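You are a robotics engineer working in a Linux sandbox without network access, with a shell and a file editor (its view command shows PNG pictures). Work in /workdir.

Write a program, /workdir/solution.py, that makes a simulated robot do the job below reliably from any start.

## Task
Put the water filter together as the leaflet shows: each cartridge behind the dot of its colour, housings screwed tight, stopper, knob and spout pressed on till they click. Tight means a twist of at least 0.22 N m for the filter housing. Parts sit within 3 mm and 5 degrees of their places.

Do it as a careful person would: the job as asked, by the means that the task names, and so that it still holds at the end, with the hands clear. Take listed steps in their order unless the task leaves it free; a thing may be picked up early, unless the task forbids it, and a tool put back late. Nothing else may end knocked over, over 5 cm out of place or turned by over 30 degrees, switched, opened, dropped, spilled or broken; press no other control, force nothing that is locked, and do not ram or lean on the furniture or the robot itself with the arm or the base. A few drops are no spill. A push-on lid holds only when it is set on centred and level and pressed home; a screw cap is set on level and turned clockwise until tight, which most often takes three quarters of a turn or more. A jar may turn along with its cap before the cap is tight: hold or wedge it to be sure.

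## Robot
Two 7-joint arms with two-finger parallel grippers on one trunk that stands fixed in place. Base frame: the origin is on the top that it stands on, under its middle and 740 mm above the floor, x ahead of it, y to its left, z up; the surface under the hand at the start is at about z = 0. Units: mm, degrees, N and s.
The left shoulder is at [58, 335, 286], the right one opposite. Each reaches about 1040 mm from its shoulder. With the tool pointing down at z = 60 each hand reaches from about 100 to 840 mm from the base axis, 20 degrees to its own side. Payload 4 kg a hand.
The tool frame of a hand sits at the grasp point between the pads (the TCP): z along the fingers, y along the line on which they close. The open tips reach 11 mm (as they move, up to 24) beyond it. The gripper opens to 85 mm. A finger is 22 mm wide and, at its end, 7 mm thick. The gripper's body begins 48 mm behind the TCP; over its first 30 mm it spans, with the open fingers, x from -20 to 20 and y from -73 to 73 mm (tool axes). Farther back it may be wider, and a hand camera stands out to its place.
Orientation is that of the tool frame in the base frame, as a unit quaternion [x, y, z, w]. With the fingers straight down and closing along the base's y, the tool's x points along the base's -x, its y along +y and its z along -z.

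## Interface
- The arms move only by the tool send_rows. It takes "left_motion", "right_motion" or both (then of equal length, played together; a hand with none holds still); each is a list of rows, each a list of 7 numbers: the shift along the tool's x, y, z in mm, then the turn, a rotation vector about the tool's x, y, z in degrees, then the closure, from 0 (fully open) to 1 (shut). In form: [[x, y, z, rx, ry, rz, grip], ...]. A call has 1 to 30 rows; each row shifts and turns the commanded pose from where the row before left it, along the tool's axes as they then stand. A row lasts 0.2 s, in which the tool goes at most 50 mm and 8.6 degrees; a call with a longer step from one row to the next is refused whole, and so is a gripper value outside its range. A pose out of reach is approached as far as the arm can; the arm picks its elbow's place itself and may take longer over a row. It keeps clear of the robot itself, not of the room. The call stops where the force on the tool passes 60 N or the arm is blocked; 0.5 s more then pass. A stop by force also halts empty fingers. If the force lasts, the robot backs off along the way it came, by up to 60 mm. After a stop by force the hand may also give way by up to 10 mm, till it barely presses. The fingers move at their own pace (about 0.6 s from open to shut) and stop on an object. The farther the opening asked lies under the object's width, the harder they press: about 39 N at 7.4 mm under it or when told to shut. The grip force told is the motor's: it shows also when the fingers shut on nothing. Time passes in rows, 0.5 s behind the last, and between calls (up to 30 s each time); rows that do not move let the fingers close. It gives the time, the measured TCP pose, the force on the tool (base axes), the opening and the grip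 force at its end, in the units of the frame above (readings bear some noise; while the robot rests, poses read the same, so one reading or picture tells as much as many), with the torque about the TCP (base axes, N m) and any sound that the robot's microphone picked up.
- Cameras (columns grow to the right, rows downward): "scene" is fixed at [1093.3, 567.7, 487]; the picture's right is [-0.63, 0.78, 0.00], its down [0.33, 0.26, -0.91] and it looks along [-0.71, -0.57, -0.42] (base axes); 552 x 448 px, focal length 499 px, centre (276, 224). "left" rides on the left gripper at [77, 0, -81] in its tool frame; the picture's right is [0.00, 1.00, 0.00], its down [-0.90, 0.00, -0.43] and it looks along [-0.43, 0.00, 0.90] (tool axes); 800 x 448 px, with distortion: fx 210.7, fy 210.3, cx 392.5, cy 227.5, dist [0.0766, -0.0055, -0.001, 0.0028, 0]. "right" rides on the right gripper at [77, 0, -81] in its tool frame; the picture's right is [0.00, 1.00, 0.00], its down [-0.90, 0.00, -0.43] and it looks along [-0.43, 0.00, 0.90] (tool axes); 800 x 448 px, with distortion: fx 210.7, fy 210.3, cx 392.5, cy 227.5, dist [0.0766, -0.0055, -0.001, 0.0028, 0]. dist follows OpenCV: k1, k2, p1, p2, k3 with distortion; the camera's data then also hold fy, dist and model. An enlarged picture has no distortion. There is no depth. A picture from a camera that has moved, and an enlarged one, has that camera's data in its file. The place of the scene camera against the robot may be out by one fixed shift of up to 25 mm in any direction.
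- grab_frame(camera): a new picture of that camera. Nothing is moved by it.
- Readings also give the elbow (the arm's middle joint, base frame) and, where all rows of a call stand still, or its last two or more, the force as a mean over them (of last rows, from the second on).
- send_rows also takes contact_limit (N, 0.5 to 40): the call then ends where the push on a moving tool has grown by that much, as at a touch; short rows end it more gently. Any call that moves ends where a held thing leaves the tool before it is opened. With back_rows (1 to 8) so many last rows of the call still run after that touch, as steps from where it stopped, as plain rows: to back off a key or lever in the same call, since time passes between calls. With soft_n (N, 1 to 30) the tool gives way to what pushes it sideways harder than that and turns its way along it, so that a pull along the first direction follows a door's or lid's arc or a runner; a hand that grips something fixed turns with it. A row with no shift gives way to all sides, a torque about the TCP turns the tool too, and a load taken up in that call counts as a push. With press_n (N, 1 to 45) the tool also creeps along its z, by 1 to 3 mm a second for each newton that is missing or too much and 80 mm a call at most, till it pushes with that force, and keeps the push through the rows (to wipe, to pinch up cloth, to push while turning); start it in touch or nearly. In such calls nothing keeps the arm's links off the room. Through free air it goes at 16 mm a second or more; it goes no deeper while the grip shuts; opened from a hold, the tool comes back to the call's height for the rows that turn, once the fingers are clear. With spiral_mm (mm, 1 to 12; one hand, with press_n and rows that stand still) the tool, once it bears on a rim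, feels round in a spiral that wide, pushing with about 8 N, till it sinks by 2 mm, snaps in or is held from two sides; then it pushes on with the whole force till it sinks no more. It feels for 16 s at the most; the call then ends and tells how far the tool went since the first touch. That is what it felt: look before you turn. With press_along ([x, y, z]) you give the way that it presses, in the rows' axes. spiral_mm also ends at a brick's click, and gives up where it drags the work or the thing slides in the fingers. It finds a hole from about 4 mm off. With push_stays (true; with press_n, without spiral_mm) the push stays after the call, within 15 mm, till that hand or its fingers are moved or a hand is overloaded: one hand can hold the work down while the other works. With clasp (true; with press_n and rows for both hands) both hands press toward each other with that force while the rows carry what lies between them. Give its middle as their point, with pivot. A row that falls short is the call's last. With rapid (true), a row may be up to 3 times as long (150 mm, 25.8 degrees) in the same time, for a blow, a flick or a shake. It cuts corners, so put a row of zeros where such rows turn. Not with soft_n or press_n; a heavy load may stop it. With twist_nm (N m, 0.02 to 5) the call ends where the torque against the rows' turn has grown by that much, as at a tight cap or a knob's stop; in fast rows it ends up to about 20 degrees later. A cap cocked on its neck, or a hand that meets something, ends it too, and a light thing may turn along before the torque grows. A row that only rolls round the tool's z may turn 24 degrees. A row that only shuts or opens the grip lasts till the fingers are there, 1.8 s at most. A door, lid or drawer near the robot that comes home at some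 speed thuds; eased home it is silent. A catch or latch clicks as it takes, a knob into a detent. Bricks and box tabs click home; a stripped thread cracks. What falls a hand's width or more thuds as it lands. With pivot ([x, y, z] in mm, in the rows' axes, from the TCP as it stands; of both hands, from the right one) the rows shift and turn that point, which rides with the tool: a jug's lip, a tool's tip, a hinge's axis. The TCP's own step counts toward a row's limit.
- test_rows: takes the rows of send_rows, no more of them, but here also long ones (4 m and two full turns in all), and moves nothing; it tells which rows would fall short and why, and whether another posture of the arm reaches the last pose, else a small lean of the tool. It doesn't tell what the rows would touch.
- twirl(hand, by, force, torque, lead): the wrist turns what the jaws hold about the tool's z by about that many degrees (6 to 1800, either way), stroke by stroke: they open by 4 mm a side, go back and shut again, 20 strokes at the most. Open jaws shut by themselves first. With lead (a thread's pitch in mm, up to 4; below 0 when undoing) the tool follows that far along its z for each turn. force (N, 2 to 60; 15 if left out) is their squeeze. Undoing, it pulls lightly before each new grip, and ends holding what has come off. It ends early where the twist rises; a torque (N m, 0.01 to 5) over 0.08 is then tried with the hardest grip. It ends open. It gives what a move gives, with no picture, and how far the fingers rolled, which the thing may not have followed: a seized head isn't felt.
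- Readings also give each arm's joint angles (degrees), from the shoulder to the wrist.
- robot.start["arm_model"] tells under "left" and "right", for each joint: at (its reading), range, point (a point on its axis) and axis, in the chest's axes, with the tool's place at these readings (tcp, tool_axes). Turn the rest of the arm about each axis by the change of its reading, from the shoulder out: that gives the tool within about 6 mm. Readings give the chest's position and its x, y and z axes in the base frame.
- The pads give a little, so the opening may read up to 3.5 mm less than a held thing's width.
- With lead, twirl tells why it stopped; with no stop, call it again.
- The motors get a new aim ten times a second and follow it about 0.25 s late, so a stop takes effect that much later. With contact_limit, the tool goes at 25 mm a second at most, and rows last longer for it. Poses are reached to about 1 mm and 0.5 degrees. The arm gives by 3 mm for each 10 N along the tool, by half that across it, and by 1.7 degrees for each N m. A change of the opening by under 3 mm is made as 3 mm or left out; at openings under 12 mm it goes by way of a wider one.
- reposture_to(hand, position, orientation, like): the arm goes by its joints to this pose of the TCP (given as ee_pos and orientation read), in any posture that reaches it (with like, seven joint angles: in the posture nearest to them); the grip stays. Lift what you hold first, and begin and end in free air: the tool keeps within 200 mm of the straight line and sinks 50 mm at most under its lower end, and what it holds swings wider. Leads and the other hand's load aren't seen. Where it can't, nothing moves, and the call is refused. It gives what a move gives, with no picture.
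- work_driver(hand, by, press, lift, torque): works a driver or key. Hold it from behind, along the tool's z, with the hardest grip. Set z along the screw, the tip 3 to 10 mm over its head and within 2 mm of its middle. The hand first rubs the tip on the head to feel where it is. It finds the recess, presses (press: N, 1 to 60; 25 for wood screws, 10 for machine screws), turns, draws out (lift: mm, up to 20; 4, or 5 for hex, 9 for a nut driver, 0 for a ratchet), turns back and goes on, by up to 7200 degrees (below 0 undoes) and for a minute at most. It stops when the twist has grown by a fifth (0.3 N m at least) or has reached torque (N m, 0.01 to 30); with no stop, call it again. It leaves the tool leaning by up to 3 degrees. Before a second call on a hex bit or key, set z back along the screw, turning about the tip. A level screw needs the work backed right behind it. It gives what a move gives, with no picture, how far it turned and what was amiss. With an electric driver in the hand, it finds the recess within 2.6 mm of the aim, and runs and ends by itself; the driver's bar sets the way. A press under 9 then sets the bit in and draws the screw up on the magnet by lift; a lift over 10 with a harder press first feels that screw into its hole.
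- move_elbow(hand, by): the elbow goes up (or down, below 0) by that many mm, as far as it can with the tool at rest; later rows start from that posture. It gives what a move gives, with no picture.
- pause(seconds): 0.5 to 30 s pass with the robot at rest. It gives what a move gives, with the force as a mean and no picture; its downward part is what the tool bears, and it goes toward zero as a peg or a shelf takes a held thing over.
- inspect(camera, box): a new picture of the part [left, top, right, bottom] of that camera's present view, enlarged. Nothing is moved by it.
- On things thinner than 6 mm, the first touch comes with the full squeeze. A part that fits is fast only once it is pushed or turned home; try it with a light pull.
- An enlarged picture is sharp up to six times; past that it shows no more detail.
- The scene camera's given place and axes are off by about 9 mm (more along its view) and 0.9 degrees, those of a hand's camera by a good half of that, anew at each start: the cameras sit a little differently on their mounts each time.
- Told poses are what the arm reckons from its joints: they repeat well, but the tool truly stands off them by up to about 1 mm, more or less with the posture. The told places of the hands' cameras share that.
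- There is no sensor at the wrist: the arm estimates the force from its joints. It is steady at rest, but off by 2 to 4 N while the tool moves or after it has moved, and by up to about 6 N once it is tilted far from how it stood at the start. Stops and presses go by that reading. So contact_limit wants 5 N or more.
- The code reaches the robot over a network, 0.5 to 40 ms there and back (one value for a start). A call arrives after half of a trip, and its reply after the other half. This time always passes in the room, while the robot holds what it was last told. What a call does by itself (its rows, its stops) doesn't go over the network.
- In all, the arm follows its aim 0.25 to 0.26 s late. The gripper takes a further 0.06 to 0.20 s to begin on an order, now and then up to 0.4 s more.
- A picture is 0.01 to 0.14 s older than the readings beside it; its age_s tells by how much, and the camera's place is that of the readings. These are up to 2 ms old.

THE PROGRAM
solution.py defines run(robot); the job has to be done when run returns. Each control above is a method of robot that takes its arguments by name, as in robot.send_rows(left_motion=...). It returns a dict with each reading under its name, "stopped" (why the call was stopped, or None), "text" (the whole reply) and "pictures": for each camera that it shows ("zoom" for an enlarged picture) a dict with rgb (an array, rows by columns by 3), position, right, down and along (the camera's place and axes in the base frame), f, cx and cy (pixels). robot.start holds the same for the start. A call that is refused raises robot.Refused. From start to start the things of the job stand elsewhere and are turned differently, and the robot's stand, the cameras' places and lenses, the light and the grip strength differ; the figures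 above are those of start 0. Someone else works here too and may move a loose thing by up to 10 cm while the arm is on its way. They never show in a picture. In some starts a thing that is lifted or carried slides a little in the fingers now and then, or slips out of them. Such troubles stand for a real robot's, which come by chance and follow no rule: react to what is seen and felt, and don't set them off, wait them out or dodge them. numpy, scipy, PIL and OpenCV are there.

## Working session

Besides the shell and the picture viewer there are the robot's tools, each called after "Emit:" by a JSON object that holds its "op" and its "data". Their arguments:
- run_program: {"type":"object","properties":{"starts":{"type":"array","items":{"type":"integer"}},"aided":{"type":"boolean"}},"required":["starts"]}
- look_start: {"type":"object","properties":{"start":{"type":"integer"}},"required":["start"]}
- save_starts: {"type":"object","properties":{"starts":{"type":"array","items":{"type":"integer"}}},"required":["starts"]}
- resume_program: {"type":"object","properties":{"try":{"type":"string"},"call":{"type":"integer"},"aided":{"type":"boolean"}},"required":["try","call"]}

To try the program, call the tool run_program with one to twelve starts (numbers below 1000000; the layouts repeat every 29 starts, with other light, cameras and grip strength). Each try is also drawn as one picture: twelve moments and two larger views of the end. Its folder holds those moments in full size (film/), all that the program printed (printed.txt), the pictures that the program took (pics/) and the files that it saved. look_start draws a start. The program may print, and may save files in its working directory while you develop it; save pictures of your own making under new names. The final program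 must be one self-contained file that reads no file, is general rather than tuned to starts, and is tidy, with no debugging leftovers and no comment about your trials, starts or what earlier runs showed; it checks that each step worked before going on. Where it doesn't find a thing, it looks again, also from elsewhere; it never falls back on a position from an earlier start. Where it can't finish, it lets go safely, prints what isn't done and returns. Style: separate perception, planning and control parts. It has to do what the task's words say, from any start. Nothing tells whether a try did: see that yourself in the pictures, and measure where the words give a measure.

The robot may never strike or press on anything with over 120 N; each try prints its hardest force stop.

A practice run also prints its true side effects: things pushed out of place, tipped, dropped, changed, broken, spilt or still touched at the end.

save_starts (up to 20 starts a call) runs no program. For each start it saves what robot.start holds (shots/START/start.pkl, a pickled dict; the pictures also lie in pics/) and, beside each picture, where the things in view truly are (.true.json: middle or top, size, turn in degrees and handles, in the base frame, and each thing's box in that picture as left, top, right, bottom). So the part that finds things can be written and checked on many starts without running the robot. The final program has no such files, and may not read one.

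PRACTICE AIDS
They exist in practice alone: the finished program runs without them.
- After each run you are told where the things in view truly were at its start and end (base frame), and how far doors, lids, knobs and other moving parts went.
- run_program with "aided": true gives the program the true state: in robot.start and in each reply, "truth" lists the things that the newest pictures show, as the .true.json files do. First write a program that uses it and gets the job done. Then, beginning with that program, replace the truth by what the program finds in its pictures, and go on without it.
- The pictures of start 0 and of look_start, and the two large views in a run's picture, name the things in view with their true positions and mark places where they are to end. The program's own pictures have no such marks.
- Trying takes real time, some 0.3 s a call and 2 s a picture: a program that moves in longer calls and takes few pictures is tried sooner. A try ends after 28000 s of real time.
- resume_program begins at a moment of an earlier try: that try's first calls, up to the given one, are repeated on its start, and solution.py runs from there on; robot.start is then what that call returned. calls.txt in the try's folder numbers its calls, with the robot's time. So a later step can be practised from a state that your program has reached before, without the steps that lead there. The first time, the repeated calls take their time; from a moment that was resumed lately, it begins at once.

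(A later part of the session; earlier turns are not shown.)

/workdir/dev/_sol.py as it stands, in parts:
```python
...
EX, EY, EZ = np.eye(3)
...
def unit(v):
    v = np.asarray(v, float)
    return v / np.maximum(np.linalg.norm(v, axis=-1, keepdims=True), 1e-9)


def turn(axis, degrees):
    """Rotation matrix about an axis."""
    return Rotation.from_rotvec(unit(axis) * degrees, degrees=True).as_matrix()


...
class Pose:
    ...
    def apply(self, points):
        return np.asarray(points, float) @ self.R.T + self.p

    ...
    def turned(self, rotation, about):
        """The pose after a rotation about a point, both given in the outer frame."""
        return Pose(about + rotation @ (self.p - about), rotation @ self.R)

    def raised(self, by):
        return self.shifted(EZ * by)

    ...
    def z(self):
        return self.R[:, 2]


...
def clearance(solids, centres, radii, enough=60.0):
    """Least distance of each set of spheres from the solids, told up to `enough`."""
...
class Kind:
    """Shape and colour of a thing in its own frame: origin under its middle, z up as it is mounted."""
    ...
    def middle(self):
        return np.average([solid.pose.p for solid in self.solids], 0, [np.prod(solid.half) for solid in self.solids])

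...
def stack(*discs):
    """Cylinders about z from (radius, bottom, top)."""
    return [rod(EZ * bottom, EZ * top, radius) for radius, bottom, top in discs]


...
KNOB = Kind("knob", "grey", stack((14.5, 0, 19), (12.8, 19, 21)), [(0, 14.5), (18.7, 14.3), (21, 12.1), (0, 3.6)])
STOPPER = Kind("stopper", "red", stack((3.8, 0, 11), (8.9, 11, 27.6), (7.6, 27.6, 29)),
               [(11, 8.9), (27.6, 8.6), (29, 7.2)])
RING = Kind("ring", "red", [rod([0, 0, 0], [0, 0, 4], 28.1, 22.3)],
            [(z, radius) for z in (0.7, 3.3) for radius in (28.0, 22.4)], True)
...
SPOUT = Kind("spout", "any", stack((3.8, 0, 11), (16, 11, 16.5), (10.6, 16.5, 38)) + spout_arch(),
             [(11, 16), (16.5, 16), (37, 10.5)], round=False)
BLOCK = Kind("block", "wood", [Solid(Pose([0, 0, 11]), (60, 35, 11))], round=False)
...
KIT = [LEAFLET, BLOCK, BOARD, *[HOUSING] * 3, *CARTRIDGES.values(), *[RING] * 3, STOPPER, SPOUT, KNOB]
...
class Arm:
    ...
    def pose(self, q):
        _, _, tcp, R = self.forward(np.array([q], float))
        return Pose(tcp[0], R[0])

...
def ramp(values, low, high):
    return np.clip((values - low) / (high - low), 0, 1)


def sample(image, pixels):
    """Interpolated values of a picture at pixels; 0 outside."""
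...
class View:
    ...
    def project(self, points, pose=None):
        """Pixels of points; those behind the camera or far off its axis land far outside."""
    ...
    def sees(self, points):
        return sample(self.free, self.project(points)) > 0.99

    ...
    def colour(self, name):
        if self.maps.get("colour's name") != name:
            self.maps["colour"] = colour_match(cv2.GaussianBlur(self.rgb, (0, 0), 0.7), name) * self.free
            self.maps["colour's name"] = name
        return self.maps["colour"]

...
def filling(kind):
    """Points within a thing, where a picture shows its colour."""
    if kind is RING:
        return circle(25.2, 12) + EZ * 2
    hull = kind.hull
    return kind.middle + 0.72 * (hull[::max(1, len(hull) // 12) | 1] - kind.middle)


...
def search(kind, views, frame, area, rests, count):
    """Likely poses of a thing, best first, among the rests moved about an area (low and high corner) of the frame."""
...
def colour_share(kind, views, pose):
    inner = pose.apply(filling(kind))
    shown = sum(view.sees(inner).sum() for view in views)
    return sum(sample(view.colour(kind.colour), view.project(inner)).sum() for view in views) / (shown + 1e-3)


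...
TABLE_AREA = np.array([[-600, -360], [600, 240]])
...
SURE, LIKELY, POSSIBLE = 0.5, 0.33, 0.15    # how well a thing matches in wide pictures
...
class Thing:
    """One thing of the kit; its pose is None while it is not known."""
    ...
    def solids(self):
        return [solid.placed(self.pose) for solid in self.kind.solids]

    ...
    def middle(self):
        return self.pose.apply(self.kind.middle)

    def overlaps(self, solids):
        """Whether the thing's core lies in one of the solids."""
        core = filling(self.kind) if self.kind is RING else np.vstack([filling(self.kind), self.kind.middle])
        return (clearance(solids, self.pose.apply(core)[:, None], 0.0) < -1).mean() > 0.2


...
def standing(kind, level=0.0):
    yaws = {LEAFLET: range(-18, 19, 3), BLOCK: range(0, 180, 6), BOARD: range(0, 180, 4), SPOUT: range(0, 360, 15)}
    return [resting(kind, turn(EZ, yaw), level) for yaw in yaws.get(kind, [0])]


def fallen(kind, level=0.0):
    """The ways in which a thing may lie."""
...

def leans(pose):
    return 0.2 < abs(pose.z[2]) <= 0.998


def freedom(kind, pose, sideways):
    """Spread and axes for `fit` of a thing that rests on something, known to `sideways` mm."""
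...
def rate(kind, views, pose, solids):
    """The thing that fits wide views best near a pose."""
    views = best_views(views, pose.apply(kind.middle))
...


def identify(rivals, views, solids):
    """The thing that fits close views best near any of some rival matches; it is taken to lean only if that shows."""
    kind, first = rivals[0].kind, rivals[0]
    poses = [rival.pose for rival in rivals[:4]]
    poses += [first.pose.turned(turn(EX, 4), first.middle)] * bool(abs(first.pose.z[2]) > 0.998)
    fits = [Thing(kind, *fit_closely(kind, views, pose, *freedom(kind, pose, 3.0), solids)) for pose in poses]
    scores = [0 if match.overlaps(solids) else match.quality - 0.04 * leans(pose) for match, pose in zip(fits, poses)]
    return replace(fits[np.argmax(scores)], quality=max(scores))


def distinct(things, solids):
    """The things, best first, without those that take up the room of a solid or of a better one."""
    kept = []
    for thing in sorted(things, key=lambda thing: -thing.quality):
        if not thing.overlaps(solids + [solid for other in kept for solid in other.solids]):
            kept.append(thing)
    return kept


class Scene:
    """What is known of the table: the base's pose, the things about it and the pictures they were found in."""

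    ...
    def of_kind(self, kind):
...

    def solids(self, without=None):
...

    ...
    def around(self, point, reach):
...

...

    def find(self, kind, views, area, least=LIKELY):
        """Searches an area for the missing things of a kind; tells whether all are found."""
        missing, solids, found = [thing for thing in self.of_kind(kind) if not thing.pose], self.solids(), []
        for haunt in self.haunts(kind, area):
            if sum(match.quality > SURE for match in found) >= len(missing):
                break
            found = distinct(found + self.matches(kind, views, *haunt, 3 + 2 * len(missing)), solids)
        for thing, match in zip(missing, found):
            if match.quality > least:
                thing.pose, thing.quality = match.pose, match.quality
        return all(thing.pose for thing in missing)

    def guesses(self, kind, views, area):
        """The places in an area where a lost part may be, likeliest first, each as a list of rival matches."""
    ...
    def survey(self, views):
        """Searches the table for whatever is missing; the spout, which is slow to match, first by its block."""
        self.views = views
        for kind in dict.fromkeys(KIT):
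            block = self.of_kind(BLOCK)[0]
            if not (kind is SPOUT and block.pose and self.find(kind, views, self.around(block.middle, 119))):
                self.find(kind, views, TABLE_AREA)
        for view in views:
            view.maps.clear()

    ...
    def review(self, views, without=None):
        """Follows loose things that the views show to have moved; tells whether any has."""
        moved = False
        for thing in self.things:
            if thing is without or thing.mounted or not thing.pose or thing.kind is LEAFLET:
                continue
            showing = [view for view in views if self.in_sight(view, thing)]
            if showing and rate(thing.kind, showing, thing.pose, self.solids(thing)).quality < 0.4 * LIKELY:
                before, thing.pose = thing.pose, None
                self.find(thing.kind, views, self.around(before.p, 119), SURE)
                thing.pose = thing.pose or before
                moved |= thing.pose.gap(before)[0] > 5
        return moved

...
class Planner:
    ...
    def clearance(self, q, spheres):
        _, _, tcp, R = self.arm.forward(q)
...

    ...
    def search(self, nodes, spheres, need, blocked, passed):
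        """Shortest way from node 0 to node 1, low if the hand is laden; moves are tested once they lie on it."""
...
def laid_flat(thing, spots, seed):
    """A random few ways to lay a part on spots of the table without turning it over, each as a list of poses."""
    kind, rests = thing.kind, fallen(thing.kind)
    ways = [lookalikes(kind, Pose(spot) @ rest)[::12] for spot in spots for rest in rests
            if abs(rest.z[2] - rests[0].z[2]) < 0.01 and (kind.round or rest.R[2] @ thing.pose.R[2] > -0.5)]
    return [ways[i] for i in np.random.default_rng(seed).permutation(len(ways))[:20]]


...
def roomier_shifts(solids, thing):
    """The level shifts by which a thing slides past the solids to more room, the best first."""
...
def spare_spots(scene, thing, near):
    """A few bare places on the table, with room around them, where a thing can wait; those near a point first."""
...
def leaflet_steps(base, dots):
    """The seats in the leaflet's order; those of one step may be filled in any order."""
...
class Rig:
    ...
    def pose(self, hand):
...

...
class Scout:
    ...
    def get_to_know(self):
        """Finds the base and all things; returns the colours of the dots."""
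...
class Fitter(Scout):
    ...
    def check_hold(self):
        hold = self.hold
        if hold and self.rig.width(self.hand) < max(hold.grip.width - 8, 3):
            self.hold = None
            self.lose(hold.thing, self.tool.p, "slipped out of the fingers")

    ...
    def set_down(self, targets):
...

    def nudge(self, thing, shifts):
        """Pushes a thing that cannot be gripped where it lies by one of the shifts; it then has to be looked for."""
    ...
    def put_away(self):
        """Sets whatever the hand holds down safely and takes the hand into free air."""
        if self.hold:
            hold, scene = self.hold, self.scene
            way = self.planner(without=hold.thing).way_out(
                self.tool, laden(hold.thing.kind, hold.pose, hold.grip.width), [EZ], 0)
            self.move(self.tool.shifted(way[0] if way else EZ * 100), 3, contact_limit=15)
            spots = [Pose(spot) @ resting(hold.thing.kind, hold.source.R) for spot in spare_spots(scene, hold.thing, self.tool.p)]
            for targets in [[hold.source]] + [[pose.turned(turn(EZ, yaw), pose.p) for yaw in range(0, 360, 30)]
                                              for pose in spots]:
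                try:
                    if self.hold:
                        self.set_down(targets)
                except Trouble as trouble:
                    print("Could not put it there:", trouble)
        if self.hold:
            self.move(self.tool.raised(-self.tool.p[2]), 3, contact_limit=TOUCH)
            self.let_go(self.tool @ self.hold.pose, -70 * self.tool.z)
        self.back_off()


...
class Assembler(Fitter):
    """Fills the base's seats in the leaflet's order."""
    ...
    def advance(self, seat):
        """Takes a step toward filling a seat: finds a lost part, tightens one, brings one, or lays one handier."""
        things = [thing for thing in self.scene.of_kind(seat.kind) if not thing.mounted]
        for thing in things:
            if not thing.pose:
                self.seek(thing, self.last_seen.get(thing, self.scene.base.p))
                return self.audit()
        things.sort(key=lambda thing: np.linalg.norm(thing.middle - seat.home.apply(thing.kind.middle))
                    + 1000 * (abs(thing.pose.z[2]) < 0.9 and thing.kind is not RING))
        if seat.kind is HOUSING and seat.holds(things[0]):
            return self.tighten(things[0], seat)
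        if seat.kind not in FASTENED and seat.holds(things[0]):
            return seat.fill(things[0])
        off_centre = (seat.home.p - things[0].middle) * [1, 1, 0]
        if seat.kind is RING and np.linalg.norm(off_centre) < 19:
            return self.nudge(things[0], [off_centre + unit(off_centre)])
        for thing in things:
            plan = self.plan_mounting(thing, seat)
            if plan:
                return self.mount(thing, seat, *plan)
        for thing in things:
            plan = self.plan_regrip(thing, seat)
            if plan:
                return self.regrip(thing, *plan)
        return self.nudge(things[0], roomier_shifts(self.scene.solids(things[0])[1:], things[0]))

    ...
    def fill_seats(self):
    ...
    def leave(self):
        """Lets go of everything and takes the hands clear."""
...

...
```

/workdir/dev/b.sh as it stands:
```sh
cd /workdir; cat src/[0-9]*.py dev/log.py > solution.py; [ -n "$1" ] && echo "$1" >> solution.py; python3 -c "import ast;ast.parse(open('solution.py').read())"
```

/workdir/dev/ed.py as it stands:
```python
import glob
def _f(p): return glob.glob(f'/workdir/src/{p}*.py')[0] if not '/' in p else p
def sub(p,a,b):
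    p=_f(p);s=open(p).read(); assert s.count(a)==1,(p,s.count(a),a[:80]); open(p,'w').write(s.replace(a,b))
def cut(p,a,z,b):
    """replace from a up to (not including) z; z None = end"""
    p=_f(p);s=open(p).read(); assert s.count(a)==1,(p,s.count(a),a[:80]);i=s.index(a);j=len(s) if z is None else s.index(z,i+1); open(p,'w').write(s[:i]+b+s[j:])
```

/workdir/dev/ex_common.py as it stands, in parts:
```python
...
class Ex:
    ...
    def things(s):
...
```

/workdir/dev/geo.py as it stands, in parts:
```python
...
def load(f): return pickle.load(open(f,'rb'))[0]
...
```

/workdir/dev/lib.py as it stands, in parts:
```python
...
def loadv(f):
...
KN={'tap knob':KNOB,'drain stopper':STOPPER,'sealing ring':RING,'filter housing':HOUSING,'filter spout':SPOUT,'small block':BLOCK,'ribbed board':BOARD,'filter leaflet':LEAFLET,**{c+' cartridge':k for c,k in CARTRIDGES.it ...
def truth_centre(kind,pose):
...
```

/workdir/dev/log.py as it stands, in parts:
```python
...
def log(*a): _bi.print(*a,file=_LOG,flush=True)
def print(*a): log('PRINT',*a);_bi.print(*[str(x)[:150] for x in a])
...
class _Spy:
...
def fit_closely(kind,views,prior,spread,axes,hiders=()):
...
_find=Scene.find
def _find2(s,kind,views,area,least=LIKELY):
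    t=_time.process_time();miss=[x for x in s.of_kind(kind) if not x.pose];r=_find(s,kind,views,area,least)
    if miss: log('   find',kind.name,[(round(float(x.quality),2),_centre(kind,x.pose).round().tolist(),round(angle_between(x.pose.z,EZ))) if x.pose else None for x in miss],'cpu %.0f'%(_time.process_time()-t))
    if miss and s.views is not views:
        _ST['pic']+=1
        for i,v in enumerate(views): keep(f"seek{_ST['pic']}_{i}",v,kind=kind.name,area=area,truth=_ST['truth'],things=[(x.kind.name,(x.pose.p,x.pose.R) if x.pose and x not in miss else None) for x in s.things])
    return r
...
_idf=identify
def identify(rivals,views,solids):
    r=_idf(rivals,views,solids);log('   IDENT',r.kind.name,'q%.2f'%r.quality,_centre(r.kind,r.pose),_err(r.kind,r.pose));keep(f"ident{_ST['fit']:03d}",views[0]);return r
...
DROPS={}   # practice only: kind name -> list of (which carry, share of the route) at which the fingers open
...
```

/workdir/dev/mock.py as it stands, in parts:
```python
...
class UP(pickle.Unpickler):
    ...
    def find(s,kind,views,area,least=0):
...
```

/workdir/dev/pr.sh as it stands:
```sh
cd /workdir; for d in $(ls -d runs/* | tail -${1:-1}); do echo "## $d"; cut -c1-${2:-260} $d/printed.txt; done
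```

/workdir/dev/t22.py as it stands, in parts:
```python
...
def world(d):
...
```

```bash
cd /workdir && for d in runs/0[0-3]*; do grep -H "slipped out" $d/printed.txt 2>/dev/null; done | sed 's/printed.txt//; s/runs.//; s/slipped out of the fingers//' | awk -F: '{print $1, $3}' | tr '\n' ';'; echo; n=$(grep -n "^STATE 159" runs/040_start152/log.txt | cut -d: -f1); tail -n +$n runs/040_start152/log.txt | grep -v "^    #" | head -12 | cut -c1-420; cat dev/t24.py; cat src/22_fit.py
```

```text
020_start100/  the housing ;020_start88/  the ring ;020_start88/  the ring ;020_start91/  the ring ;029_start103/  the spout ;030_start103/  the spout ;031_start130/  the housing ;031_start131/  the housing ;031_start131/  the housing ;037_start131/  the housing ;038_start136/  the orange cartridge ;038_start140/  the black cartridge ;039_start141/  the housing ;
STATE 159
> advance stopper
 > seek stopper
   guesses stopper [[(0.6, [526.0, 74.0, 18.0], 153), (0.54, [527.0, 73.0, 15.0], 180), (0.46, [527.0, 70.0, 14.0], 0)], [(0.39, [693.0, 119.0, 14.0], 50), (0.18, [684.0, 112.0, 26.0], 90)], [(0.38, [570.0, 5.0, 43.0], 164), (0.28, [571.0, 6.0, 44.0], 180)]] cpu 7
   truth [([527.0, 70.0, 9.0], 91)]
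   fit021 stopper v2 q0.41 d[0.1 0.9 1. ] r[-4.2 -0.  10. ] err[-1.3  3.3  7.9] tilt 147/91
   fit022 stopper v2 q0.29 d[-0.2  1.9 -0.1] r[ 0.  0. -0.] err[0.  5.  5.5] tilt 180/91
   fit023 stopper v2 q0.26 d[ 0.3  0.5 -0.1] r[ 0. -0. -0.] err[0.7 0.6 5.4] tilt 0/91
   IDENT stopper q0.37 [525.7  73.3  16.9] err[-1.3  3.3  7.9] tilt 147/91
   fit024 stopper v2 q0.28 d[-0.5  0.4  2.5] r[ 3.8 -0.   0. ] err[164.6  48.5   3.4] tilt 54/91
   fit025 stopper v2 q0.11 d[-1.4 -0.3  0.4] r[ 0.9 -0.  -0.3] err[158.2  40.7  16.8] tilt 91/91
   IDENT stopper q0.24 [691.6 118.5  12.4] err[164.6  48.5   3.4] tilt 54/91
import sys;sys.path.insert(0,'dev')
from lib import *
import time
K={k.name:k for k in KIT}
for a in sys.argv[1:]:
    r,n=a.split(':');V=[loadv(f) for f in sorted(glob.glob(f'runs/{r}/seek{n}_*.pkl'))];d=V[0].d;W=pickle.load(open(f'runs/{r}/world.pkl','rb'));S=Scene(Pose(*W['base']))
    for t,(n,p) in zip(S.things,d['things']): t.pose=p and Pose(*p)
    k=K[d['kind']];t=time.time();G=S.guesses(k,V,d['area'])
    print(a,len(V),'%.0fs'%(time.time()-t),[(x['centre'],x['tilt']) for x in d['truth'] if KN[x['name']] is k])
    for p in G[:4]: print('   ',[(round(x.quality,2),truth_centre(k,x.pose).round().tolist(),round(angle_between(x.pose.z,EZ))) for x in p[:4]])

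# ======================================================================
# Perception: finding things by their outlines
# ======================================================================

def unhidden(points, eye, solids):
    """Which points can be seen from the eye past the solids."""
    ahead = points[:, None] + unit(eye - points)[:, None] * np.array(
        [0.7, 1.5, 3, 5, 8, 12, 17, 24, 33, 45, 60, 80, 105, 135, 170])[:, None]
    return clearance(solids, ahead, 0.0, enough=0.0) > -0.9


def outline(kind, pose, eye, count):
    """About `count` points and tangents, in the thing's own frame, of the edges seen from the eye."""
    eye, lines = pose.local(eye), []
    for solid in kind.solids:
        if solid.round:
            toward = solid.pose.local(eye) * [1, 1, 0]
            share = solid.half[0] / max(np.linalg.norm(toward), 1e-6)
            if share < 1 and solid.half[2] > 2.5:
                for side in (1, -1):
                    foot = solid.half[0] * (share * unit(toward)
                                            + side * np.sqrt(1 - share ** 2) * np.cross(EZ, unit(toward)))
                    lines.append(solid.pose.apply([foot - EZ * solid.half[2], foot + EZ * solid.half[2]]))
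        else:
            lines += [solid.pose.apply(np.roll([[-1, a, b], [1, a, b]], axis, 1) * solid.half)
                      for axis in range(3) for a in (-1, 1) for b in (-1, 1)]
    length = sum(np.linalg.norm(b - a) for a, b in lines) + sum(2 * np.pi * radius for _, radius in kind.rims)
    spacing, points, tangents = 0.7 * length / count, [], []
    for a, b in lines:
        n = int(round(np.linalg.norm(b - a) / spacing))
        points.append(a + (np.arange(n)[:, None] + 0.5) / max(n, 1) * (b - a))
        tangents.append(np.tile(unit(b - a), (n, 1)))
    for z, radius in kind.rims:
        spokes = circle(1, max(6, int(2 * np.pi * radius / spacing)))
        points.append(radius * spokes + EZ * z)
        tangents.append(np.cross(EZ, spokes))
    points, tangents = np.vstack(points), np.vstack(tangents)
    slant = np.linalg.norm(np.cross(tangents, unit(eye - points)), axis=1)
    keep = unhidden(points, eye, kind.solids) & (slant > 0.25)
    return points[keep], tangents[keep]


def edge_codes(view, pose, points, tangents):
    """What View.edges holds where an edge runs along each tangent."""
    along = unit(view.project(pose.apply(points + tangents)) - view.project(pose.apply(points)))
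    return np.c_[along[:, 1] ** 2 - along[:, 0] ** 2, -2 * along[:, 0] * along[:, 1]].astype(np.float32)


def filling(kind):
    """Points within a thing, where a picture shows its colour."""
    if kind is RING:
        return circle(25.2, 12) + EZ * 2
    hull = kind.hull
    return kind.middle + 0.72 * (hull[::max(1, len(hull) // 12) | 1] - kind.middle)


def scan(kind, overheads, pose, frame, shifts):
    """Scores of a thing shifted over a grid along the frame's x and y."""
    def gather(view, image, points):
        pixels, scale = view.project(points), view.focal[0] / view.pose.local(points)[:, 2:].clip(30)
        columns = np.rint(pixels[:, :1] + scale * shifts).astype(int).clip(0, view.size[0] - 1)
        rows = np.rint(pixels[:, 1:] - scale * shifts).astype(int).clip(0, view.size[1] - 1)
        return image.reshape(-1, *image.shape[2:]).take(columns[:, :, None] + view.size[0] * rows[:, None], 0)

    inner = pose.apply(filling(kind))
    shown = [gather(view, view.free, inner).mean(0) for view in overheads]
    best = np.argsort([-seen.mean() * unit(view.pose.p - pose.p)[2] for view, seen in zip(overheads, shown)])[:4]
    views = [overheads[i] for i in best if shown[i].max() > 0.5]
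    colour = sum(gather(view, view.colour(kind.colour), inner).mean(0) for view in views)
    colour = colour / (sum(shown[i] for i in best) + 0.1)
    if colour.max() < 0.3:
        return 0 * colour
    total, seen = 0, 0.4
    for view in views:
        points, tangents = outline(kind, pose, view.pose.p, 70)
        found = gather(view, view.edges(1.2), pose.apply(points))
        total = total + np.einsum("nxyc,nc->xy", found[..., :2], edge_codes(view, pose, points, tangents)) / len(points)
        seen = seen + found[..., 2].mean(0)
    return total / seen * colour


def search(kind, views, frame, area, rests, count):
    """Likely poses of a thing, best first, among the rests moved about an area (low and high corner) of the frame."""
    step, reach = (12.0, 120.0) if kind is LEAFLET else (3.0, 60.0)
    shifts, found = np.arange(-reach, reach + 1, step / (2 if kind is LEAFLET else 1)), []
    overheads = [view.overhead(frame) for view in views]
    low, high = np.array(area, float)
    tiles = [low[i] + (np.arange(n) + 0.5) * (high - low)[i] / n
             for i, n in enumerate(np.ceil((high - low) / (2 * reach)).astype(int))]
    for x in tiles[0]:
        for y in tiles[1]:
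            poses = [frame @ Pose([x, y, 0]) @ rest for rest in rests]
            scores = np.array([scan(kind, overheads, pose, frame, shifts) for pose in poses])
            best = scores.max(0)
            for i, j in np.argwhere((best == maximum_filter(best, 7)) & (best > 0.1)):
                found.append((best[i, j], poses[scores[:, i, j].argmax()].shifted(frame.R @ [shifts[i], shifts[j], 0])))
    return sorted(found, key=lambda match: -match[0])[:count]


def fit(kind, views, prior, spread, axes, hiders, coarse, fine=0.0):
    """Pose that lays a thing's outline on the edges in the views, and the share of it that lies on one.

    `spread` tells by how many mm and degrees, along and about the given axes, the thing may be off
    `prior`. The search draws poses at random and narrows in on the best, in ever finer pictures.
    """
    chance, middle = np.random.default_rng(0), prior.apply(kind.middle)
    spread, mean, scatter = np.array(spread, float), np.zeros(6), np.eye(6)

    def poses(draws):
        moves = (draws * spread).reshape(-1, 2, 3) @ axes.T
        turns = from_rotvec(moves[:, 1])
        return middle + moves[:, 0] + turns @ (prior.p - middle), turns @ prior.R

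    def prepare(pose, size, blur):
        prepared = []
        for view in views:
            view = view.reduced(int(round(np.log2(max(size, 1e-3) / view.pixel_size(middle)))))
            points, tangents = outline(kind, pose, view.pose.p, 160)
            keep = unhidden(pose.apply(points), view.pose.p, hiders) & view.sees(pose.apply(points))
            if keep.sum() > 12:
                prepared.append((view, view.edges(blur), points[keep], edge_codes(view, pose, points, tangents)[keep]))
        return prepared

    def match(prepared, p, R):
        return np.hstack([(sample(edges, view.project(p[:, None] + points @ R.transpose(0, 2, 1)))[..., :2]
                           * codes).sum(-1) for view, edges, points, codes in prepared])

    pose = prior
    for size, blur in [(coarse, 1.2), (coarse / 2, 1.2), (max(fine, coarse / 4), 0.8)] + [(fine, 0.8)] * (fine > 0):
        prepared = prepare(pose, size, blur)
        if not prepared:
            return prior, 0.0
        for _ in range(5):
            draws = chance.multivariate_normal(mean, scatter, 300)
            scores = match(prepared, *poses(draws)).mean(1) - 0.02 * np.log1p(draws ** 2).sum(1)
            elite = draws[np.argsort(-scores)[:30]]
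            scatter = 0.3 * scatter + 0.7 * (elite - mean).T @ (elite - mean) / len(elite)
            mean = elite.mean(0)
        pose = Pose(*(value[0] for value in poses(mean[None])))
    return pose, float(ramp(match(prepared, pose.p[None], pose.R[None]), 0.1, 0.6).mean())


def fit_closely(kind, views, prior, spread, axes, hiders=()):
    """Like `fit`, for close views: the better of a wide search and of one that stays by the nearest edges."""
    return max((fit(kind, views, prior, spread, axes, hiders, coarse, 0.25) for coarse in (0.9, 2.2)),
               key=lambda result: result[1])


def colour_share(kind, views, pose):
    inner = pose.apply(filling(kind))
    shown = sum(view.sees(inner).sum() for view in views)
    return sum(sample(view.colour(kind.colour), view.project(inner)).sum() for view in views) / (shown + 1e-3)
```

```bash
cd /workdir && ls runs/040_start152 | grep seek | tr '\n' ' '; cat > dev/t31.py <<'E'
import sys;sys.path.insert(0,'dev')
from lib import *
import time
K={k.name:k for k in KIT}
r,n='040_start152',3
V=[loadv(f) for f in sorted(glob.glob(f'runs/{r}/seek{n}_*.pkl'))];d=V[0].d;W=pickle.load(open(f'runs/{r}/world.pkl','rb'));S=Scene(Pose(*W['base']))
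for t,(n,p) in zip(S.things,d['things']): t.pose=p and Pose(*p)
k=K[d['kind']];print([(x['centre'],x['tilt'],x['yaw']) for x in d['truth'] if KN[x['name']] is k])
for sc,p in search(k,V,S.base,d['area'],fallen(k),40)[:14]:
    m=Thing(k,p);print(round(sc,2),m.middle.round(),p.z.round(1),m.overlaps(S.solids()),round(rate(k,V,p,S.solids()).quality,2))
for rest in fallen(k):
    p=Pose([527,72,0])@rest;t=time.time();m=rate(k,V,p,S.solids());print(rest.z.round(1),round(m.quality,2),m.middle.round(),'%.2f'%(time.time()-t),end=' | ')
E
python dev/t31.py; python dev/showfit.py 040_start152:12 040_start152:21
```

```text
seek10_0.pkl seek10_1.pkl seek10_2.pkl seek10_3.pkl seek10_4.pkl seek10_5.pkl seek10_6.pkl seek11_0.pkl seek11_1.pkl seek12_0.pkl seek12_1.pkl seek12_2.pkl seek12_3.pkl seek12_4.pkl seek12_5.pkl seek12_6.pkl seek13_0.pkl seek13_1.pkl seek14_0.pkl seek14_1.pkl seek14_2.pkl seek14_3.pkl seek14_4.pkl seek14_5.pkl seek14_6.pkl seek1_0.pkl seek1_1.pkl seek2_0.pkl seek2_1.pkl seek3_0.pkl seek3_1.pkl seek4_0.pkl seek4_1.pkl seek4_2.pkl seek4_3.pkl seek4_4.pkl seek4_5.pkl seek4_6.pkl seek5_0.pkl seek5_1.pkl seek6_0.pkl seek6_1.pkl seek6_2.pkl seek6_3.pkl seek6_4.pkl seek6_5.pkl seek6_6.pkl seek7_0.pkl seek7_1.pkl seek8_0.pkl seek8_1.pkl seek8_2.pkl seek8_3.pkl seek8_4.pkl seek8_5.pkl seek8_6.pkl seek9_0.pkl seek9_1.pkl [([527.0, 70.0, 9.0], 91, 6.0)]
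0.34 [527.  72.  11.] [-0.  0. -1.] False 0.54
0.14 [670. 168.   9.] [-1.  -0.3  0. ] True 0.14
0.1 [572.  10.  11.] [-0.  0. -1.] True 0.0
[1. 0. 0.] 0.45 [526.  73.   9.] 0.12 | [1.  0.3 0. ] 0.47 [527.  72.   9.] 0.12 | [0.9 0.5 0. ] 0.4 [527.  71.   9.] 0.12 | [0.7 0.7 0. ] 0.2 [527.  70.   9.] 0.13 | [0.5 0.9 0. ] 0.26 [527.  74.   9.] 0.12 | [0.3 1.  0. ] 0.4 [526.  73.   9.] 0.12 | [0. 1. 0.] 0.58 [528.  73.   9.] 0.13 | [-0.3  1.   0. ] 0.59 [528.  74.   9.] 0.13 | [-0.5  0.9  0. ] 0.44 [529.  74.   9.] 0.12 | [-0.7  0.7  0. ] 0.33 [529.  74.   9.] 0.12 | [-0.9  0.5  0. ] 0.22 [527.  72.   9.] 0.13 | [-1.   0.3  0. ] 0.33 [528.  72.   9.] 0.13 | [-1.  0.  0.] 0.47 [529.  73.   9.] 0.13 | [-1.  -0.3  0. ] 0.49 [529.  73.   9.] 0.13 | [-0.9 -0.5  0. ] 0.42 [529.  72.   9.] 0.12 | [-0.7 -0.7  0. ] 0.3 [529.  70.   9.] 0.13 | [-0.5 -0.9  0. ] 0.22 [529.  72.  10.] 0.13 | [-0.3 -1.   0. ] 0.33 [528.  74.   9.] 0.13 | [-0. -1.  0.] 0.38 [528.  75.   9.] 0.12 | [ 0.3 -1.   0. ] 0.39 [527.  75.   9.] 0.13 | [ 0.5 -0.9  0. ] 0.35 [529.  67.   9.] 0.13 | [ 0.7 -0.7  0. ] 0.28 [527.  69.   9.] 0.13 | [ 0.9 -0.5  0. ] 0.23 [525.  71.   8.] 0.12 | [ 1.  -0.3  0. ] 0.31 [526.  72.   8.] 0.12 | [ 0. -0. -1.] 0.54 [527.  73.  11.] 0.11 | 
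```

View /workdir/dev/o/m.png

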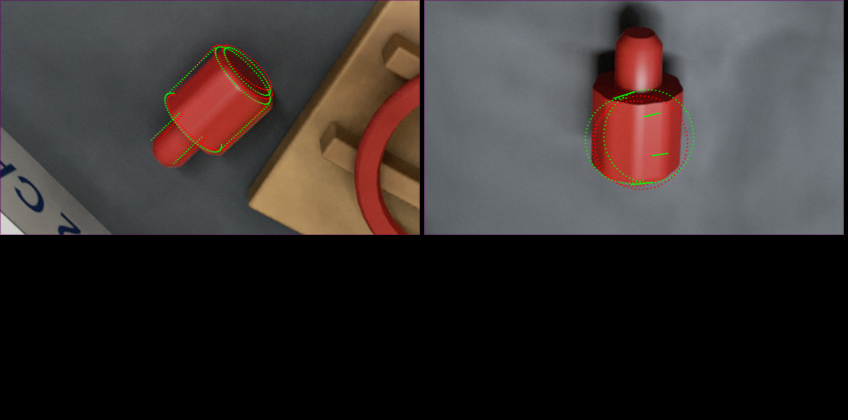

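```bash
cd /workdir && grep -B4 "IDENT stopper q0.4[06]" runs/040_start152/log.txt | grep "fit" | cut -c1-110; cat src/20_views.py | sed -n 1,120p
```

```text
   fit054 stopper v2 q0.44 d[ 0.   5.4 -2.7] r[ 3.  -0.  11.3] err[166.1  53.3   7.4] tilt 127/91
   fit055 stopper v2 q0.22 d[ 1.   3.9 -1.6] r[ 0.3 -0.  -2.6] err[142.5  84.4  11.7] tilt 30/91
   fit056 stopper v2 q0.15 d[-3.2 -3.6  1.2] r[ 0.4  0.  -0.6] err[143.3  74.7  15.5] tilt 91/91
   fit075 stopper v2 q0.50 d[ 0.6 -0.9 -2.6] r[29.5 -0.   8.9] err[ 44.9 -62.9  33.5] tilt 170/91
   fit076 stopper v2 q0.38 d[ 1.5 -1.2 -2.5] r[ 0.1  0.  -0. ] err[ 45.3 -63.1  33. ] tilt 180/91

# ======================================================================
# Perception: pictures
# ======================================================================

def ramp(values, low, high):
    return np.clip((values - low) / (high - low), 0, 1)


def sample(image, pixels):
    """Interpolated values of a picture at pixels; 0 outside."""
    flat = pixels.reshape(-1, 2)
    padded = np.zeros((-(-len(flat) // 1024), 1024, 2), np.float32)
    padded.reshape(-1, 2)[:len(flat)] = flat
    values = cv2.remap(image, padded, None, cv2.INTER_LINEAR).reshape(-1, *image.shape[2:])
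    return values[:len(flat)].reshape(*pixels.shape[:-1], *image.shape[2:])


def colour_match(rgb, colour):
    """How well each pixel of a picture fits a colour's name, from 0 to 1."""
    hue, saturation, value = np.moveaxis(cv2.cvtColor(rgb, cv2.COLOR_RGB2HSV), -1, 0)

    def near(centre, width):
        return ramp(np.abs((hue - centre + 180) % 360 - 180), width + 8, width) * ramp(value, 15, 30)

    plain = ramp(saturation * value / (value + 30), 0.3, 0.18)
    return {"blue": lambda: near(214, 16) * ramp(saturation, 0.12, 0.25),
            "red": lambda: near(2, 9) * ramp(saturation, 0.2, 0.35),
            "orange": lambda: near(24, 9) * ramp(saturation, 0.5, 0.68),
            "wood": lambda: near(31, 10) * ramp(saturation, 0.2, 0.35),
            "white": lambda: plain * ramp(value, 100, 150),
            "black": lambda: plain * ramp(value, 90, 50),
            "grey": lambda: plain * ramp(value, 200, 160),
            "any": lambda: np.ones_like(value)}[colour]()


@dataclass(eq=False)
class View:
    """A picture with the pose and lens of its camera; `free` is 0 where the fingers cover it."""
    rgb: np.ndarray
    pose: Pose
    focal: np.ndarray
    centre: np.ndarray
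    dist: np.ndarray = None
    free: np.ndarray = None
    maps: dict = field(default_factory=dict, init=False)

    @property
    def size(self):
        return np.array(self.rgb.shape[1::-1])

    def project(self, points, pose=None):
        """Pixels of points; those behind the camera or far off its axis land far outside."""
        local = (pose or self.pose).local(points)
        depth = np.maximum(local[..., 2], 1e-6)
        x, y = local[..., 0] / depth, local[..., 1] / depth
        if self.dist is not None:
            k1, k2, p1, p2, k3 = self.dist
            x, y = x.clip(-9, 9), y.clip(-9, 9)
            r2 = np.minimum(x * x + y * y, 6.0)
            k = 1 + r2 * (k1 + r2 * (k2 + r2 * k3))
            x, y = (x * k + 2 * p1 * x * y + p2 * (r2 + 2 * x * x),
                    y * k + 2 * p2 * x * y + p1 * (r2 + 2 * y * y))
        return (np.stack([x, y], -1) * self.focal + self.centre).clip(-9999, 9999)

    def sees(self, points):
        return sample(self.free, self.project(points)) > 0.99

    def pixel_size(self, point):
        """Millimetres per pixel at a point."""
        return max(self.pose.local(point)[2], 20.0) / self.focal[0]

    def plan(self, frame, half, step, image):
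        """A picture of this view as seen from straight above a frame's x-y plane; y grows with the rows."""
        x, y = (np.arange(-h, h + step / 2, step) for h in half)
        grid = np.stack([*np.meshgrid(x, y), np.zeros((len(y), len(x)))], -1)
        return cv2.remap(image, self.project(frame.apply(grid)).astype(np.float32), None, cv2.INTER_LINEAR)

    def overhead(self, frame, half=(720, 520), step=2.0):
        """The view as if the camera looked straight down on a frame's x-y plane."""
        if "overhead" not in self.maps:
            eye = frame.local(self.pose.p)
            rgb, free = (self.plan(frame, half, step, image)[::-1].copy() for image in (self.rgb, self.free))
            centre = (np.array(half) + eye[:2] * [1, -1]) / step
            rows, columns = np.indices(free.shape)
            steep = np.hypot(columns - centre[0], rows - centre[1]) < 1.9 * eye[2] / step
            free = cv2.erode(((free > 0.99) & steep).astype(np.float32), np.ones((5, 5)), borderValue=0)
            self.maps["overhead"] = View(rgb, Pose(self.pose.p, frame.R * [1, -1, -1]),
                                         np.full(2, eye[2] / step), centre, free=free)
        return self.maps["overhead"]

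    def reduced(self, times):
        """The view at half its size, that many times over."""
        if times <= 0:
            return self
        if "half" not in self.maps:
            rgb, free = (cv2.resize(image[:image.shape[0] // 2 * 2, :image.shape[1] // 2 * 2], None, fx=0.5, fy=0.5,
                                    interpolation=cv2.INTER_AREA) for image in (self.rgb, self.free))
            self.maps["half"] = replace(self, rgb=rgb, free=free, focal=self.focal / 2, centre=self.centre / 2 - 0.25)
        return self.maps["half"].reduced(times - 1)

    def colour(self, name):
        if self.maps.get("colour's name") != name:
            self.maps["colour"] = colour_match(cv2.GaussianBlur(self.rgb, (0, 0), 0.7), name) * self.free
            self.maps["colour's name"] = name
        return self.maps["colour"]

    def edges(self, blur):
        """Edges of any contrast as unit vectors at twice their normal's angle, and `free`, as three layers."""
        if blur not in self.maps:
            image = cv2.GaussianBlur(np.sqrt(self.rgb + 8), (0, 0), 0.7)
            gx, gy = (cv2.Scharr(image, -1, *order) / 32 for order in ((1, 0), (0, 1)))
            xx, yy, xy = (gx * gx).sum(2), (gy * gy).sum(2), (gx * gy).sum(2)
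            floor = np.clip(6 * np.median((xx + yy)[self.free > 0]), 0.006, 0.06) if self.free.any() else 1.0
            scale = self.free / (cv2.GaussianBlur(xx + yy, (0, 0), 2) + floor)
            layers = cv2.GaussianBlur(np.dstack([xx - yy, 2 * xy]) * scale[..., None], (0, 0), blur)
            layers *= 0.5 * np.hypot(blur, 0.9)
            layers /= np.maximum(np.linalg.norm(layers, axis=2, keepdims=True) / 1.2, 1)
            self.maps[blur] = np.dstack([layers, self.free]).astype(np.float32)
        return self.maps[blur]
```

```bash
cd /workdir && python dev/showfit.py 040_start152:54 040_start152:75 040_start149:10 040_start149:12 && python -c "
import cv2;a=cv2.imread('dev/o/m.png');cv2.imwrite('dev/o/m.png',cv2.resize(a[:260],None,fx=.7,fy=.7,interpolation=cv2.INTER_AREA))"; sed -n 1,40p dev/lib.py
```

```text
import glob,pickle,sys,numpy as np,cv2
_src=''.join(open(f).read() for f in sorted(glob.glob('/workdir/src/[0-9]*.py')))
import types,linecache
_m=types.ModuleType('sol');sys.modules['sol']=_m
open('/workdir/dev/_sol.py','w').write(_src)
exec(compile(_src,'/workdir/dev/_sol.py','exec'),_m.__dict__)
globals().update({k:v for k,v in _m.__dict__.items() if not k.startswith('__')})
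from mont import mont
np.set_printoptions(precision=2,suppress=True,linewidth=170)
def loadv(f):
    d=pickle.load(open(f if f.endswith('.pkl') else f+'.pkl','rb'))
    v=View(cv2.imdecode(d['png'],1)[...,::-1].astype(np.float32),Pose(*d['pose']),d['focal'],d['centre'],d['dist'],cv2.imdecode(d['mask'],0).astype(np.float32))
    v.d={k:x for k,x in d.items() if k not in('rgb','png','mask')}
    return v
def draw(v,kind,pose,im=None,col=(0,255,0),hiders=()):
    im=bgr(v.rgb) if im is None else im
    p,t=outline(kind,pose,v.pose.p,200);P=pose.apply(p);P=P[unhidden(P,v.pose.p,hiders)]
    for q in v.project(P): cv2.circle(im,(int(round(q[0]*8)),int(round(q[1]*8))),6,col,-1,cv2.LINE_AA,3)
    return im
KN={'tap knob':KNOB,'drain stopper':STOPPER,'sealing ring':RING,'filter housing':HOUSING,'filter spout':SPOUT,'small block':BLOCK,'ribbed board':BOARD,'filter leaflet':LEAFLET,**{c+' cartridge':k for c,k in CARTRIDGES.items()}}
def truth_centre(kind,pose):
    if kind is LEAFLET: return pose.apply([0,96.5,133])
    h=kind.hull;return pose.apply((h.min(0)+h.max(0))/2)
def bgr(a,g=.8): return (255*(np.clip(a,0,255)/255.)**g)[...,::-1].astype(np.uint8).copy()
def sideplan(v,pose,xr,zr,res,step=10):
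    """plane through the axis of pose facing the camera, with grid"""
    z=pose.z;x=unit(np.cross(z,v.pose.p-pose.p));return gridplan(v,Pose(pose.p,np.c_[x,z,np.cross(x,z)]),xr,zr,res,step)
def gridplan(v,F,xr,zr,res,step=10):
    c=F@Pose([np.mean(xr),np.mean(zr),0]);im=bgr(v.plan(c,((xr[1]-xr[0])/2,(zr[1]-zr[0])/2),res,v.rgb))[::-1].copy()
    for a in range(int(np.ceil(xr[0]/step))*step,xr[1],step):
        for b in range(int(np.ceil(zr[0]/step))*step,zr[1],step):
            cv2.circle(im,(int(round((a-xr[0])/res)),int(round((zr[1]-b)/res))),1,(0,0,255) if a==0 or b==0 else (0,255,0),-1)
    return im
```

View /workdir/dev/o/m.png

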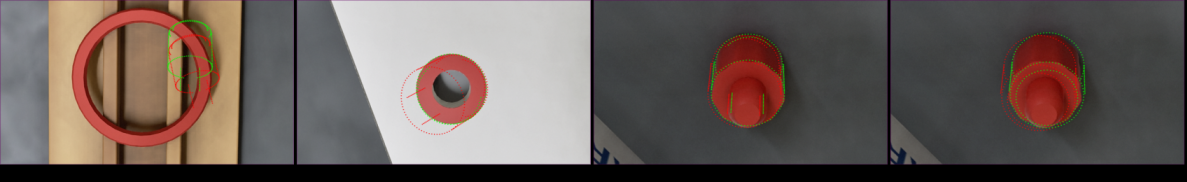

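```bash
cd /workdir && cat > dev/t32.py <<'E'
import sys;sys.path.insert(0,'dev')
from lib import *
import collections,random
K={k.name:k for k in KIT}
F=sorted(glob.glob('runs/03[189]*/fit*.pkl')+glob.glob('runs/040*/fit*.pkl'));random.seed(0);random.shuffle(F)
F=F[:900]+glob.glob('runs/040_start152/fit*.pkl')
R=collections.defaultdict(list)
for f in F:
    v=loadv(f);k=K[v.d['kind']];p=Pose(*v.d['result'])
    T=[t for t in v.d['truth'] if KN.get(t['name']) is k]
    if not T: continue
    e=min(np.linalg.norm(truth_centre(k,p)-t['centre']) for t in T)
    pts=filling(k)
    if k is not RING: pts=np.vstack([pts,(pts+3*k.middle)/4])
    P=p.apply(pts);s=v.sees(P)
    if s.sum()<4: continue
    sh=sample(v.colour(k.colour),v.project(P))[s].mean()
    if e<3: R[k.name,'true'].append(sh)
    elif e>15 and v.d['q']>.28: R[k.name,'false'].append(sh)
for k,x in sorted(R.items()): print(k,len(x),np.percentile(x,[0,2,10,50,90,100]))
E
python dev/t32.py
```

```text
('black cartridge', 'false') 1 [0.97 0.97 0.97 0.97 0.97 0.97]
('black cartridge', 'true') 66 [0.77 0.85 0.91 1.   1.   1.  ]
('housing', 'false') 1 [0.99 0.99 0.99 0.99 0.99 0.99]
('housing', 'true') 225 [0.58 0.82 0.86 0.95 1.   1.  ]
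('knob', 'true') 75 [0.86 0.93 0.98 1.   1.   1.  ]
('orange cartridge', 'false') 1 [0.95 0.95 0.95 0.95 0.95 0.95]
('orange cartridge', 'true') 76 [0.24 0.38 0.44 0.84 1.   1.  ]
('ring', 'true') 176 [0.33 0.67 0.75 1.   1.   1.  ]
('spout', 'true') 51 [1. 1. 1. 1. 1. 1.]
('stopper', 'false') 42 [0.09 0.13 0.17 0.3  0.59 0.76]
('stopper', 'true') 74 [0.67 0.96 0.99 1.   1.   1.  ]
('white cartridge', 'true') 67 [0.05 0.05 0.19 0.66 0.94 1.  ]
```

```bash
cd /workdir && cat > dev/e40.py <<'E'
import sys;sys.path.insert(0,'dev')
from ed import *
sub('11','''STOPPER = Kind("stopper", "red", stack((3.8, 0, 11), (8.9, 11, 27.6), (7.6, 27.6, 29)),
               [(11, 8.9), (27.6, 8.6), (29, 7.2)])''','''STOPPER = Kind("stopper", "red", stack((3, 0, 3), (4.5, 3, 11), (8.9, 11, 27.6), (7.6, 27.6, 29)),
               [(0, 2.8), (11, 8.9), (27.6, 8.6), (29, 7.2)])''')
sub('22','''def colour_share(kind, views, pose):
    inner = pose.apply(filling(kind))
''','''def colour_share(kind, views, pose, depths=(0,)):
    """How much of a thing shows its colour, at points that lie some shares of the way in toward its middle."""
    inner = pose.apply(np.vstack([filling(kind) * (1 - depth) + kind.middle * depth for depth in depths]))
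''')
cut('23','def identify(','def distinct(','''def identify(rivals, views, solids):
    """The thing that fits close views best near any of some rival matches, or lying flat in the place of the first."""
    kind, first = rivals[0].kind, rivals[0]

    def refit(pose):
        match = Thing(kind, *fit_closely(kind, views, pose, *freedom(kind, pose, 3.0), solids))
        match.quality = 0 if match.overlaps(solids) else match.quality - 0.04 * leans(pose)
        if kind is STOPPER:     # the rings and the drain's washer have outlines much like its own
            match.quality *= ramp(colour_share(kind, views, match.pose, (0, 0.75)), 0.6, 0.9)
        return match

    poses = [rival.pose for rival in rivals[:4]]
    if kind in (KNOB, STOPPER):
        spot = Pose([*first.middle[:2], level_under(first.middle, solids)])
        rests = [rate(kind, views, spot @ rest, solids) for rest in standing(kind) + fallen(kind)]
        poses += [rest.pose for rest in sorted(rests, key=lambda rest: -rest.quality)[:4]]
    poses += [first.pose.turned(turn(EX, 4), first.middle)] * bool(abs(first.pose.z[2]) > 0.998)
    return max(map(refit, poses), key=lambda match: match.quality)


''')
sub('23','''def leans(pose):''','''def level_under(point, solids):
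    """The height of the first solid that lies under a point."""
    heights = np.arange(point[2], -2, -0.5)
    plumb = point * [1, 1, 0] + heights[:, None] * EZ
    return heights[(clearance(solids, plumb[:, None], 0.0) < 0).argmax()] if len(heights) else 0.0


def leans(pose):''')
sub('23','''    def find(self, kind, views, area, least=LIKELY):
        """Searches an area for the missing things of a kind; tells whether all are found."""
        missing, solids, found = [thing for thing in self.of_kind(kind) if not thing.pose], self.solids(), []
''','''    def find(self, things, views, area, least=LIKELY):
        """Searches an area for those of some like things that are missing; tells whether all are found."""
        kind, missing, solids, found = things[0].kind, [thing for thing in things if not thing.pose], self.solids(), []
''')
sub('23','''            block = self.of_kind(BLOCK)[0]
            if not (kind is SPOUT and block.pose and self.find(kind, views, self.around(block.middle, 119))):
                self.find(kind, views, TABLE_AREA)''','''            things, block = self.of_kind(kind), self.of_kind(BLOCK)[0]
            if not (kind is SPOUT and block.pose and self.find(things, views, self.around(block.middle, 119))):
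                self.find(things, views, TABLE_AREA)''')
sub('23','self.find(thing.kind, views, self.around(before.p, 119), SURE)','self.find([thing], views, self.around(before.p, 119), SURE)')
sub('32','''    """A random few ways to lay a part on spots of the table without turning it over, each as a list of poses."""
    kind, rests = thing.kind, fallen(thing.kind)
''','''    """A random few ways to lay a part just over spots of the table without turning it over, each a list of poses."""
    kind, rests = thing.kind, fallen(thing.kind, 2.5)
''')
sub('50','''        self.set_down(targets)

    def mount''','''        self.set_down(targets)
        thing.pose = thing.pose.raised(-thing.pose.apply(thing.kind.hull)[:, 2].min())

    def mount''')
sub('50','''        return self.nudge(things[0], roomier_shifts(self.scene.solids(things[0])[1:], things[0]))''',
'''        thing = things[0]
        spots = spare_spots(self.scene, thing, thing.middle * [1, 1, 0])
        toward_spots = [40 * unit((spot - thing.middle) * [1, 1, 0]) for spot in spots]
        return self.nudge(thing, roomier_shifts(self.scene.solids(thing)[1:], thing) + toward_spots)''')
E
python dev/e40.py && grep -n "\.find(" src/*.py dev/log.py dev/mock.py; python - <<'E'
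import re
s=open('/workdir/dev/log.py').read()
s=s.replace("def _find2(s,kind,views,area,least=LIKELY):\n    t=_time.process_time();miss=[x for x in s.of_kind(kind) if not x.pose];r=_find(s,kind,views,area,least)","def _find2(s,things,views,area,least=LIKELY):\n    kind=things[0].kind;t=_time.process_time();miss=[x for x in things if not x.pose];r=_find(s,things,views,area,least)")
open('/workdir/dev/log.py','w').write(s)
E
cat > dev/t33.py <<'E'
import sys;sys.path.insert(0,'dev')
from lib import *
import time
K={k.name:k for k in KIT}
for r,sk,fs in (('040_start152',3,(21,)),('040_start152',1,(7,)),('040_start152',2,(12,)),('040_start149',1,(10,))):
    V=[loadv(f) for f in sorted(glob.glob(f'runs/{r}/seek{sk}_*.pkl'))];d=V[0].d;W=pickle.load(open(f'runs/{r}/world.pkl','rb'));S=Scene(Pose(*W['base']))
    for t,(n,p) in zip(S.things,d['things']): t.pose=p and Pose(*p)
    k=K[d['kind']];G=S.guesses(k,V,d['area'])
    n=fs[0];idn=min((int(f[-7:-4]) for f in glob.glob(f'runs/{r}/ident*.pkl') if int(f[-7:-4])>=n))
    C=[loadv(f'runs/{r}/ident{idn:03d}'),loadv(f'runs/{r}/fit{n:03d}')]
    t=time.time();m=identify(G[0],C,S.solids());print(r,k.name,round(m.quality,2),truth_centre(k,m.pose),m.pose.z,'%.0fs'%(time.time()-t),[(x['centre'],x['tilt'],x['yaw']) for x in d['truth'] if KN[x['name']] is k])
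E
python dev/t33.py
```

```text
src/23_scene.py:209:            if not (kind is SPOUT and block.pose and self.find(things, views, self.around(block.middle, 119))):
src/23_scene.py:210:                self.find(things, views, TABLE_AREA)
src/23_scene.py:229:                self.find([thing], views, self.around(before.p, 119), SURE)
040_start152 stopper 0.59 [527.87  69.61   9.36] [-0.13  0.99 -0.  ] 6s [([527.0, 70.0, 9.0], 91, 6.0)]
040_start152 knob 0.78 [463.57  76.5   10.87] [-0. -0.  1.] 6s [([463.0, 77.0, 11.0], 0, 13.0)]
040_start152 stopper 0.56 [558.79  72.2    9.02] [-0.1   1.    0.01] 6s [([558.0, 72.0, 9.0], 91, -173.0)]
040_start149 stopper 0.64 [536.3   71.95  13.97] [ 0. -0. -1.] 6s [([536.0, 71.0, 15.0], 180, -152.0)]
```

```bash
cd /workdir && cat >> dev/log.py <<'E'
def drop_each(names=('knob','stopper','ring','cartridge','housing','spout'),salt=0):
    """practice only: one seat of each kind, its part is let go once on the way"""
    def run(robot):
        try:
            r=np.random.default_rng(int(abs(robot.start['left_ee_pos'][2])*1000+salt));A=Assembler(_Spy(robot));dots=A.get_to_know();A.steps=leaflet_steps(A.scene.base,dots);A.audit=lambda:None
            i=int(r.integers(3));seats=[*A.steps[0],A.steps[1][i],A.steps[2][i],A.steps[3][i],A.steps[4][0]];res=[]
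            for seat in seats:
                n=seat.kind.name.split()[-1]
                if n not in names: continue
                DROPS[n]=[(1,round(float(r.uniform(0,1)),2))];A.open_seats=lambda:[] if seat.part else [seat]
                try: A.fill_seats()
                except (Trouble,Hopeless) as t: print('Stopped:',t)
                res.append((n,bool(seat.part),seat.attempts))
            A.leave();print(res)
        except Exception as e: log(_tb.format_exc());_bi.print('CRASH',repr(e)[:200])
        finally: log('END cpu %.0f'%(_time.process_time()-_T0))
    return run
E
sh dev/b.sh "run=drop_each()"
```

```text
(no output)
```

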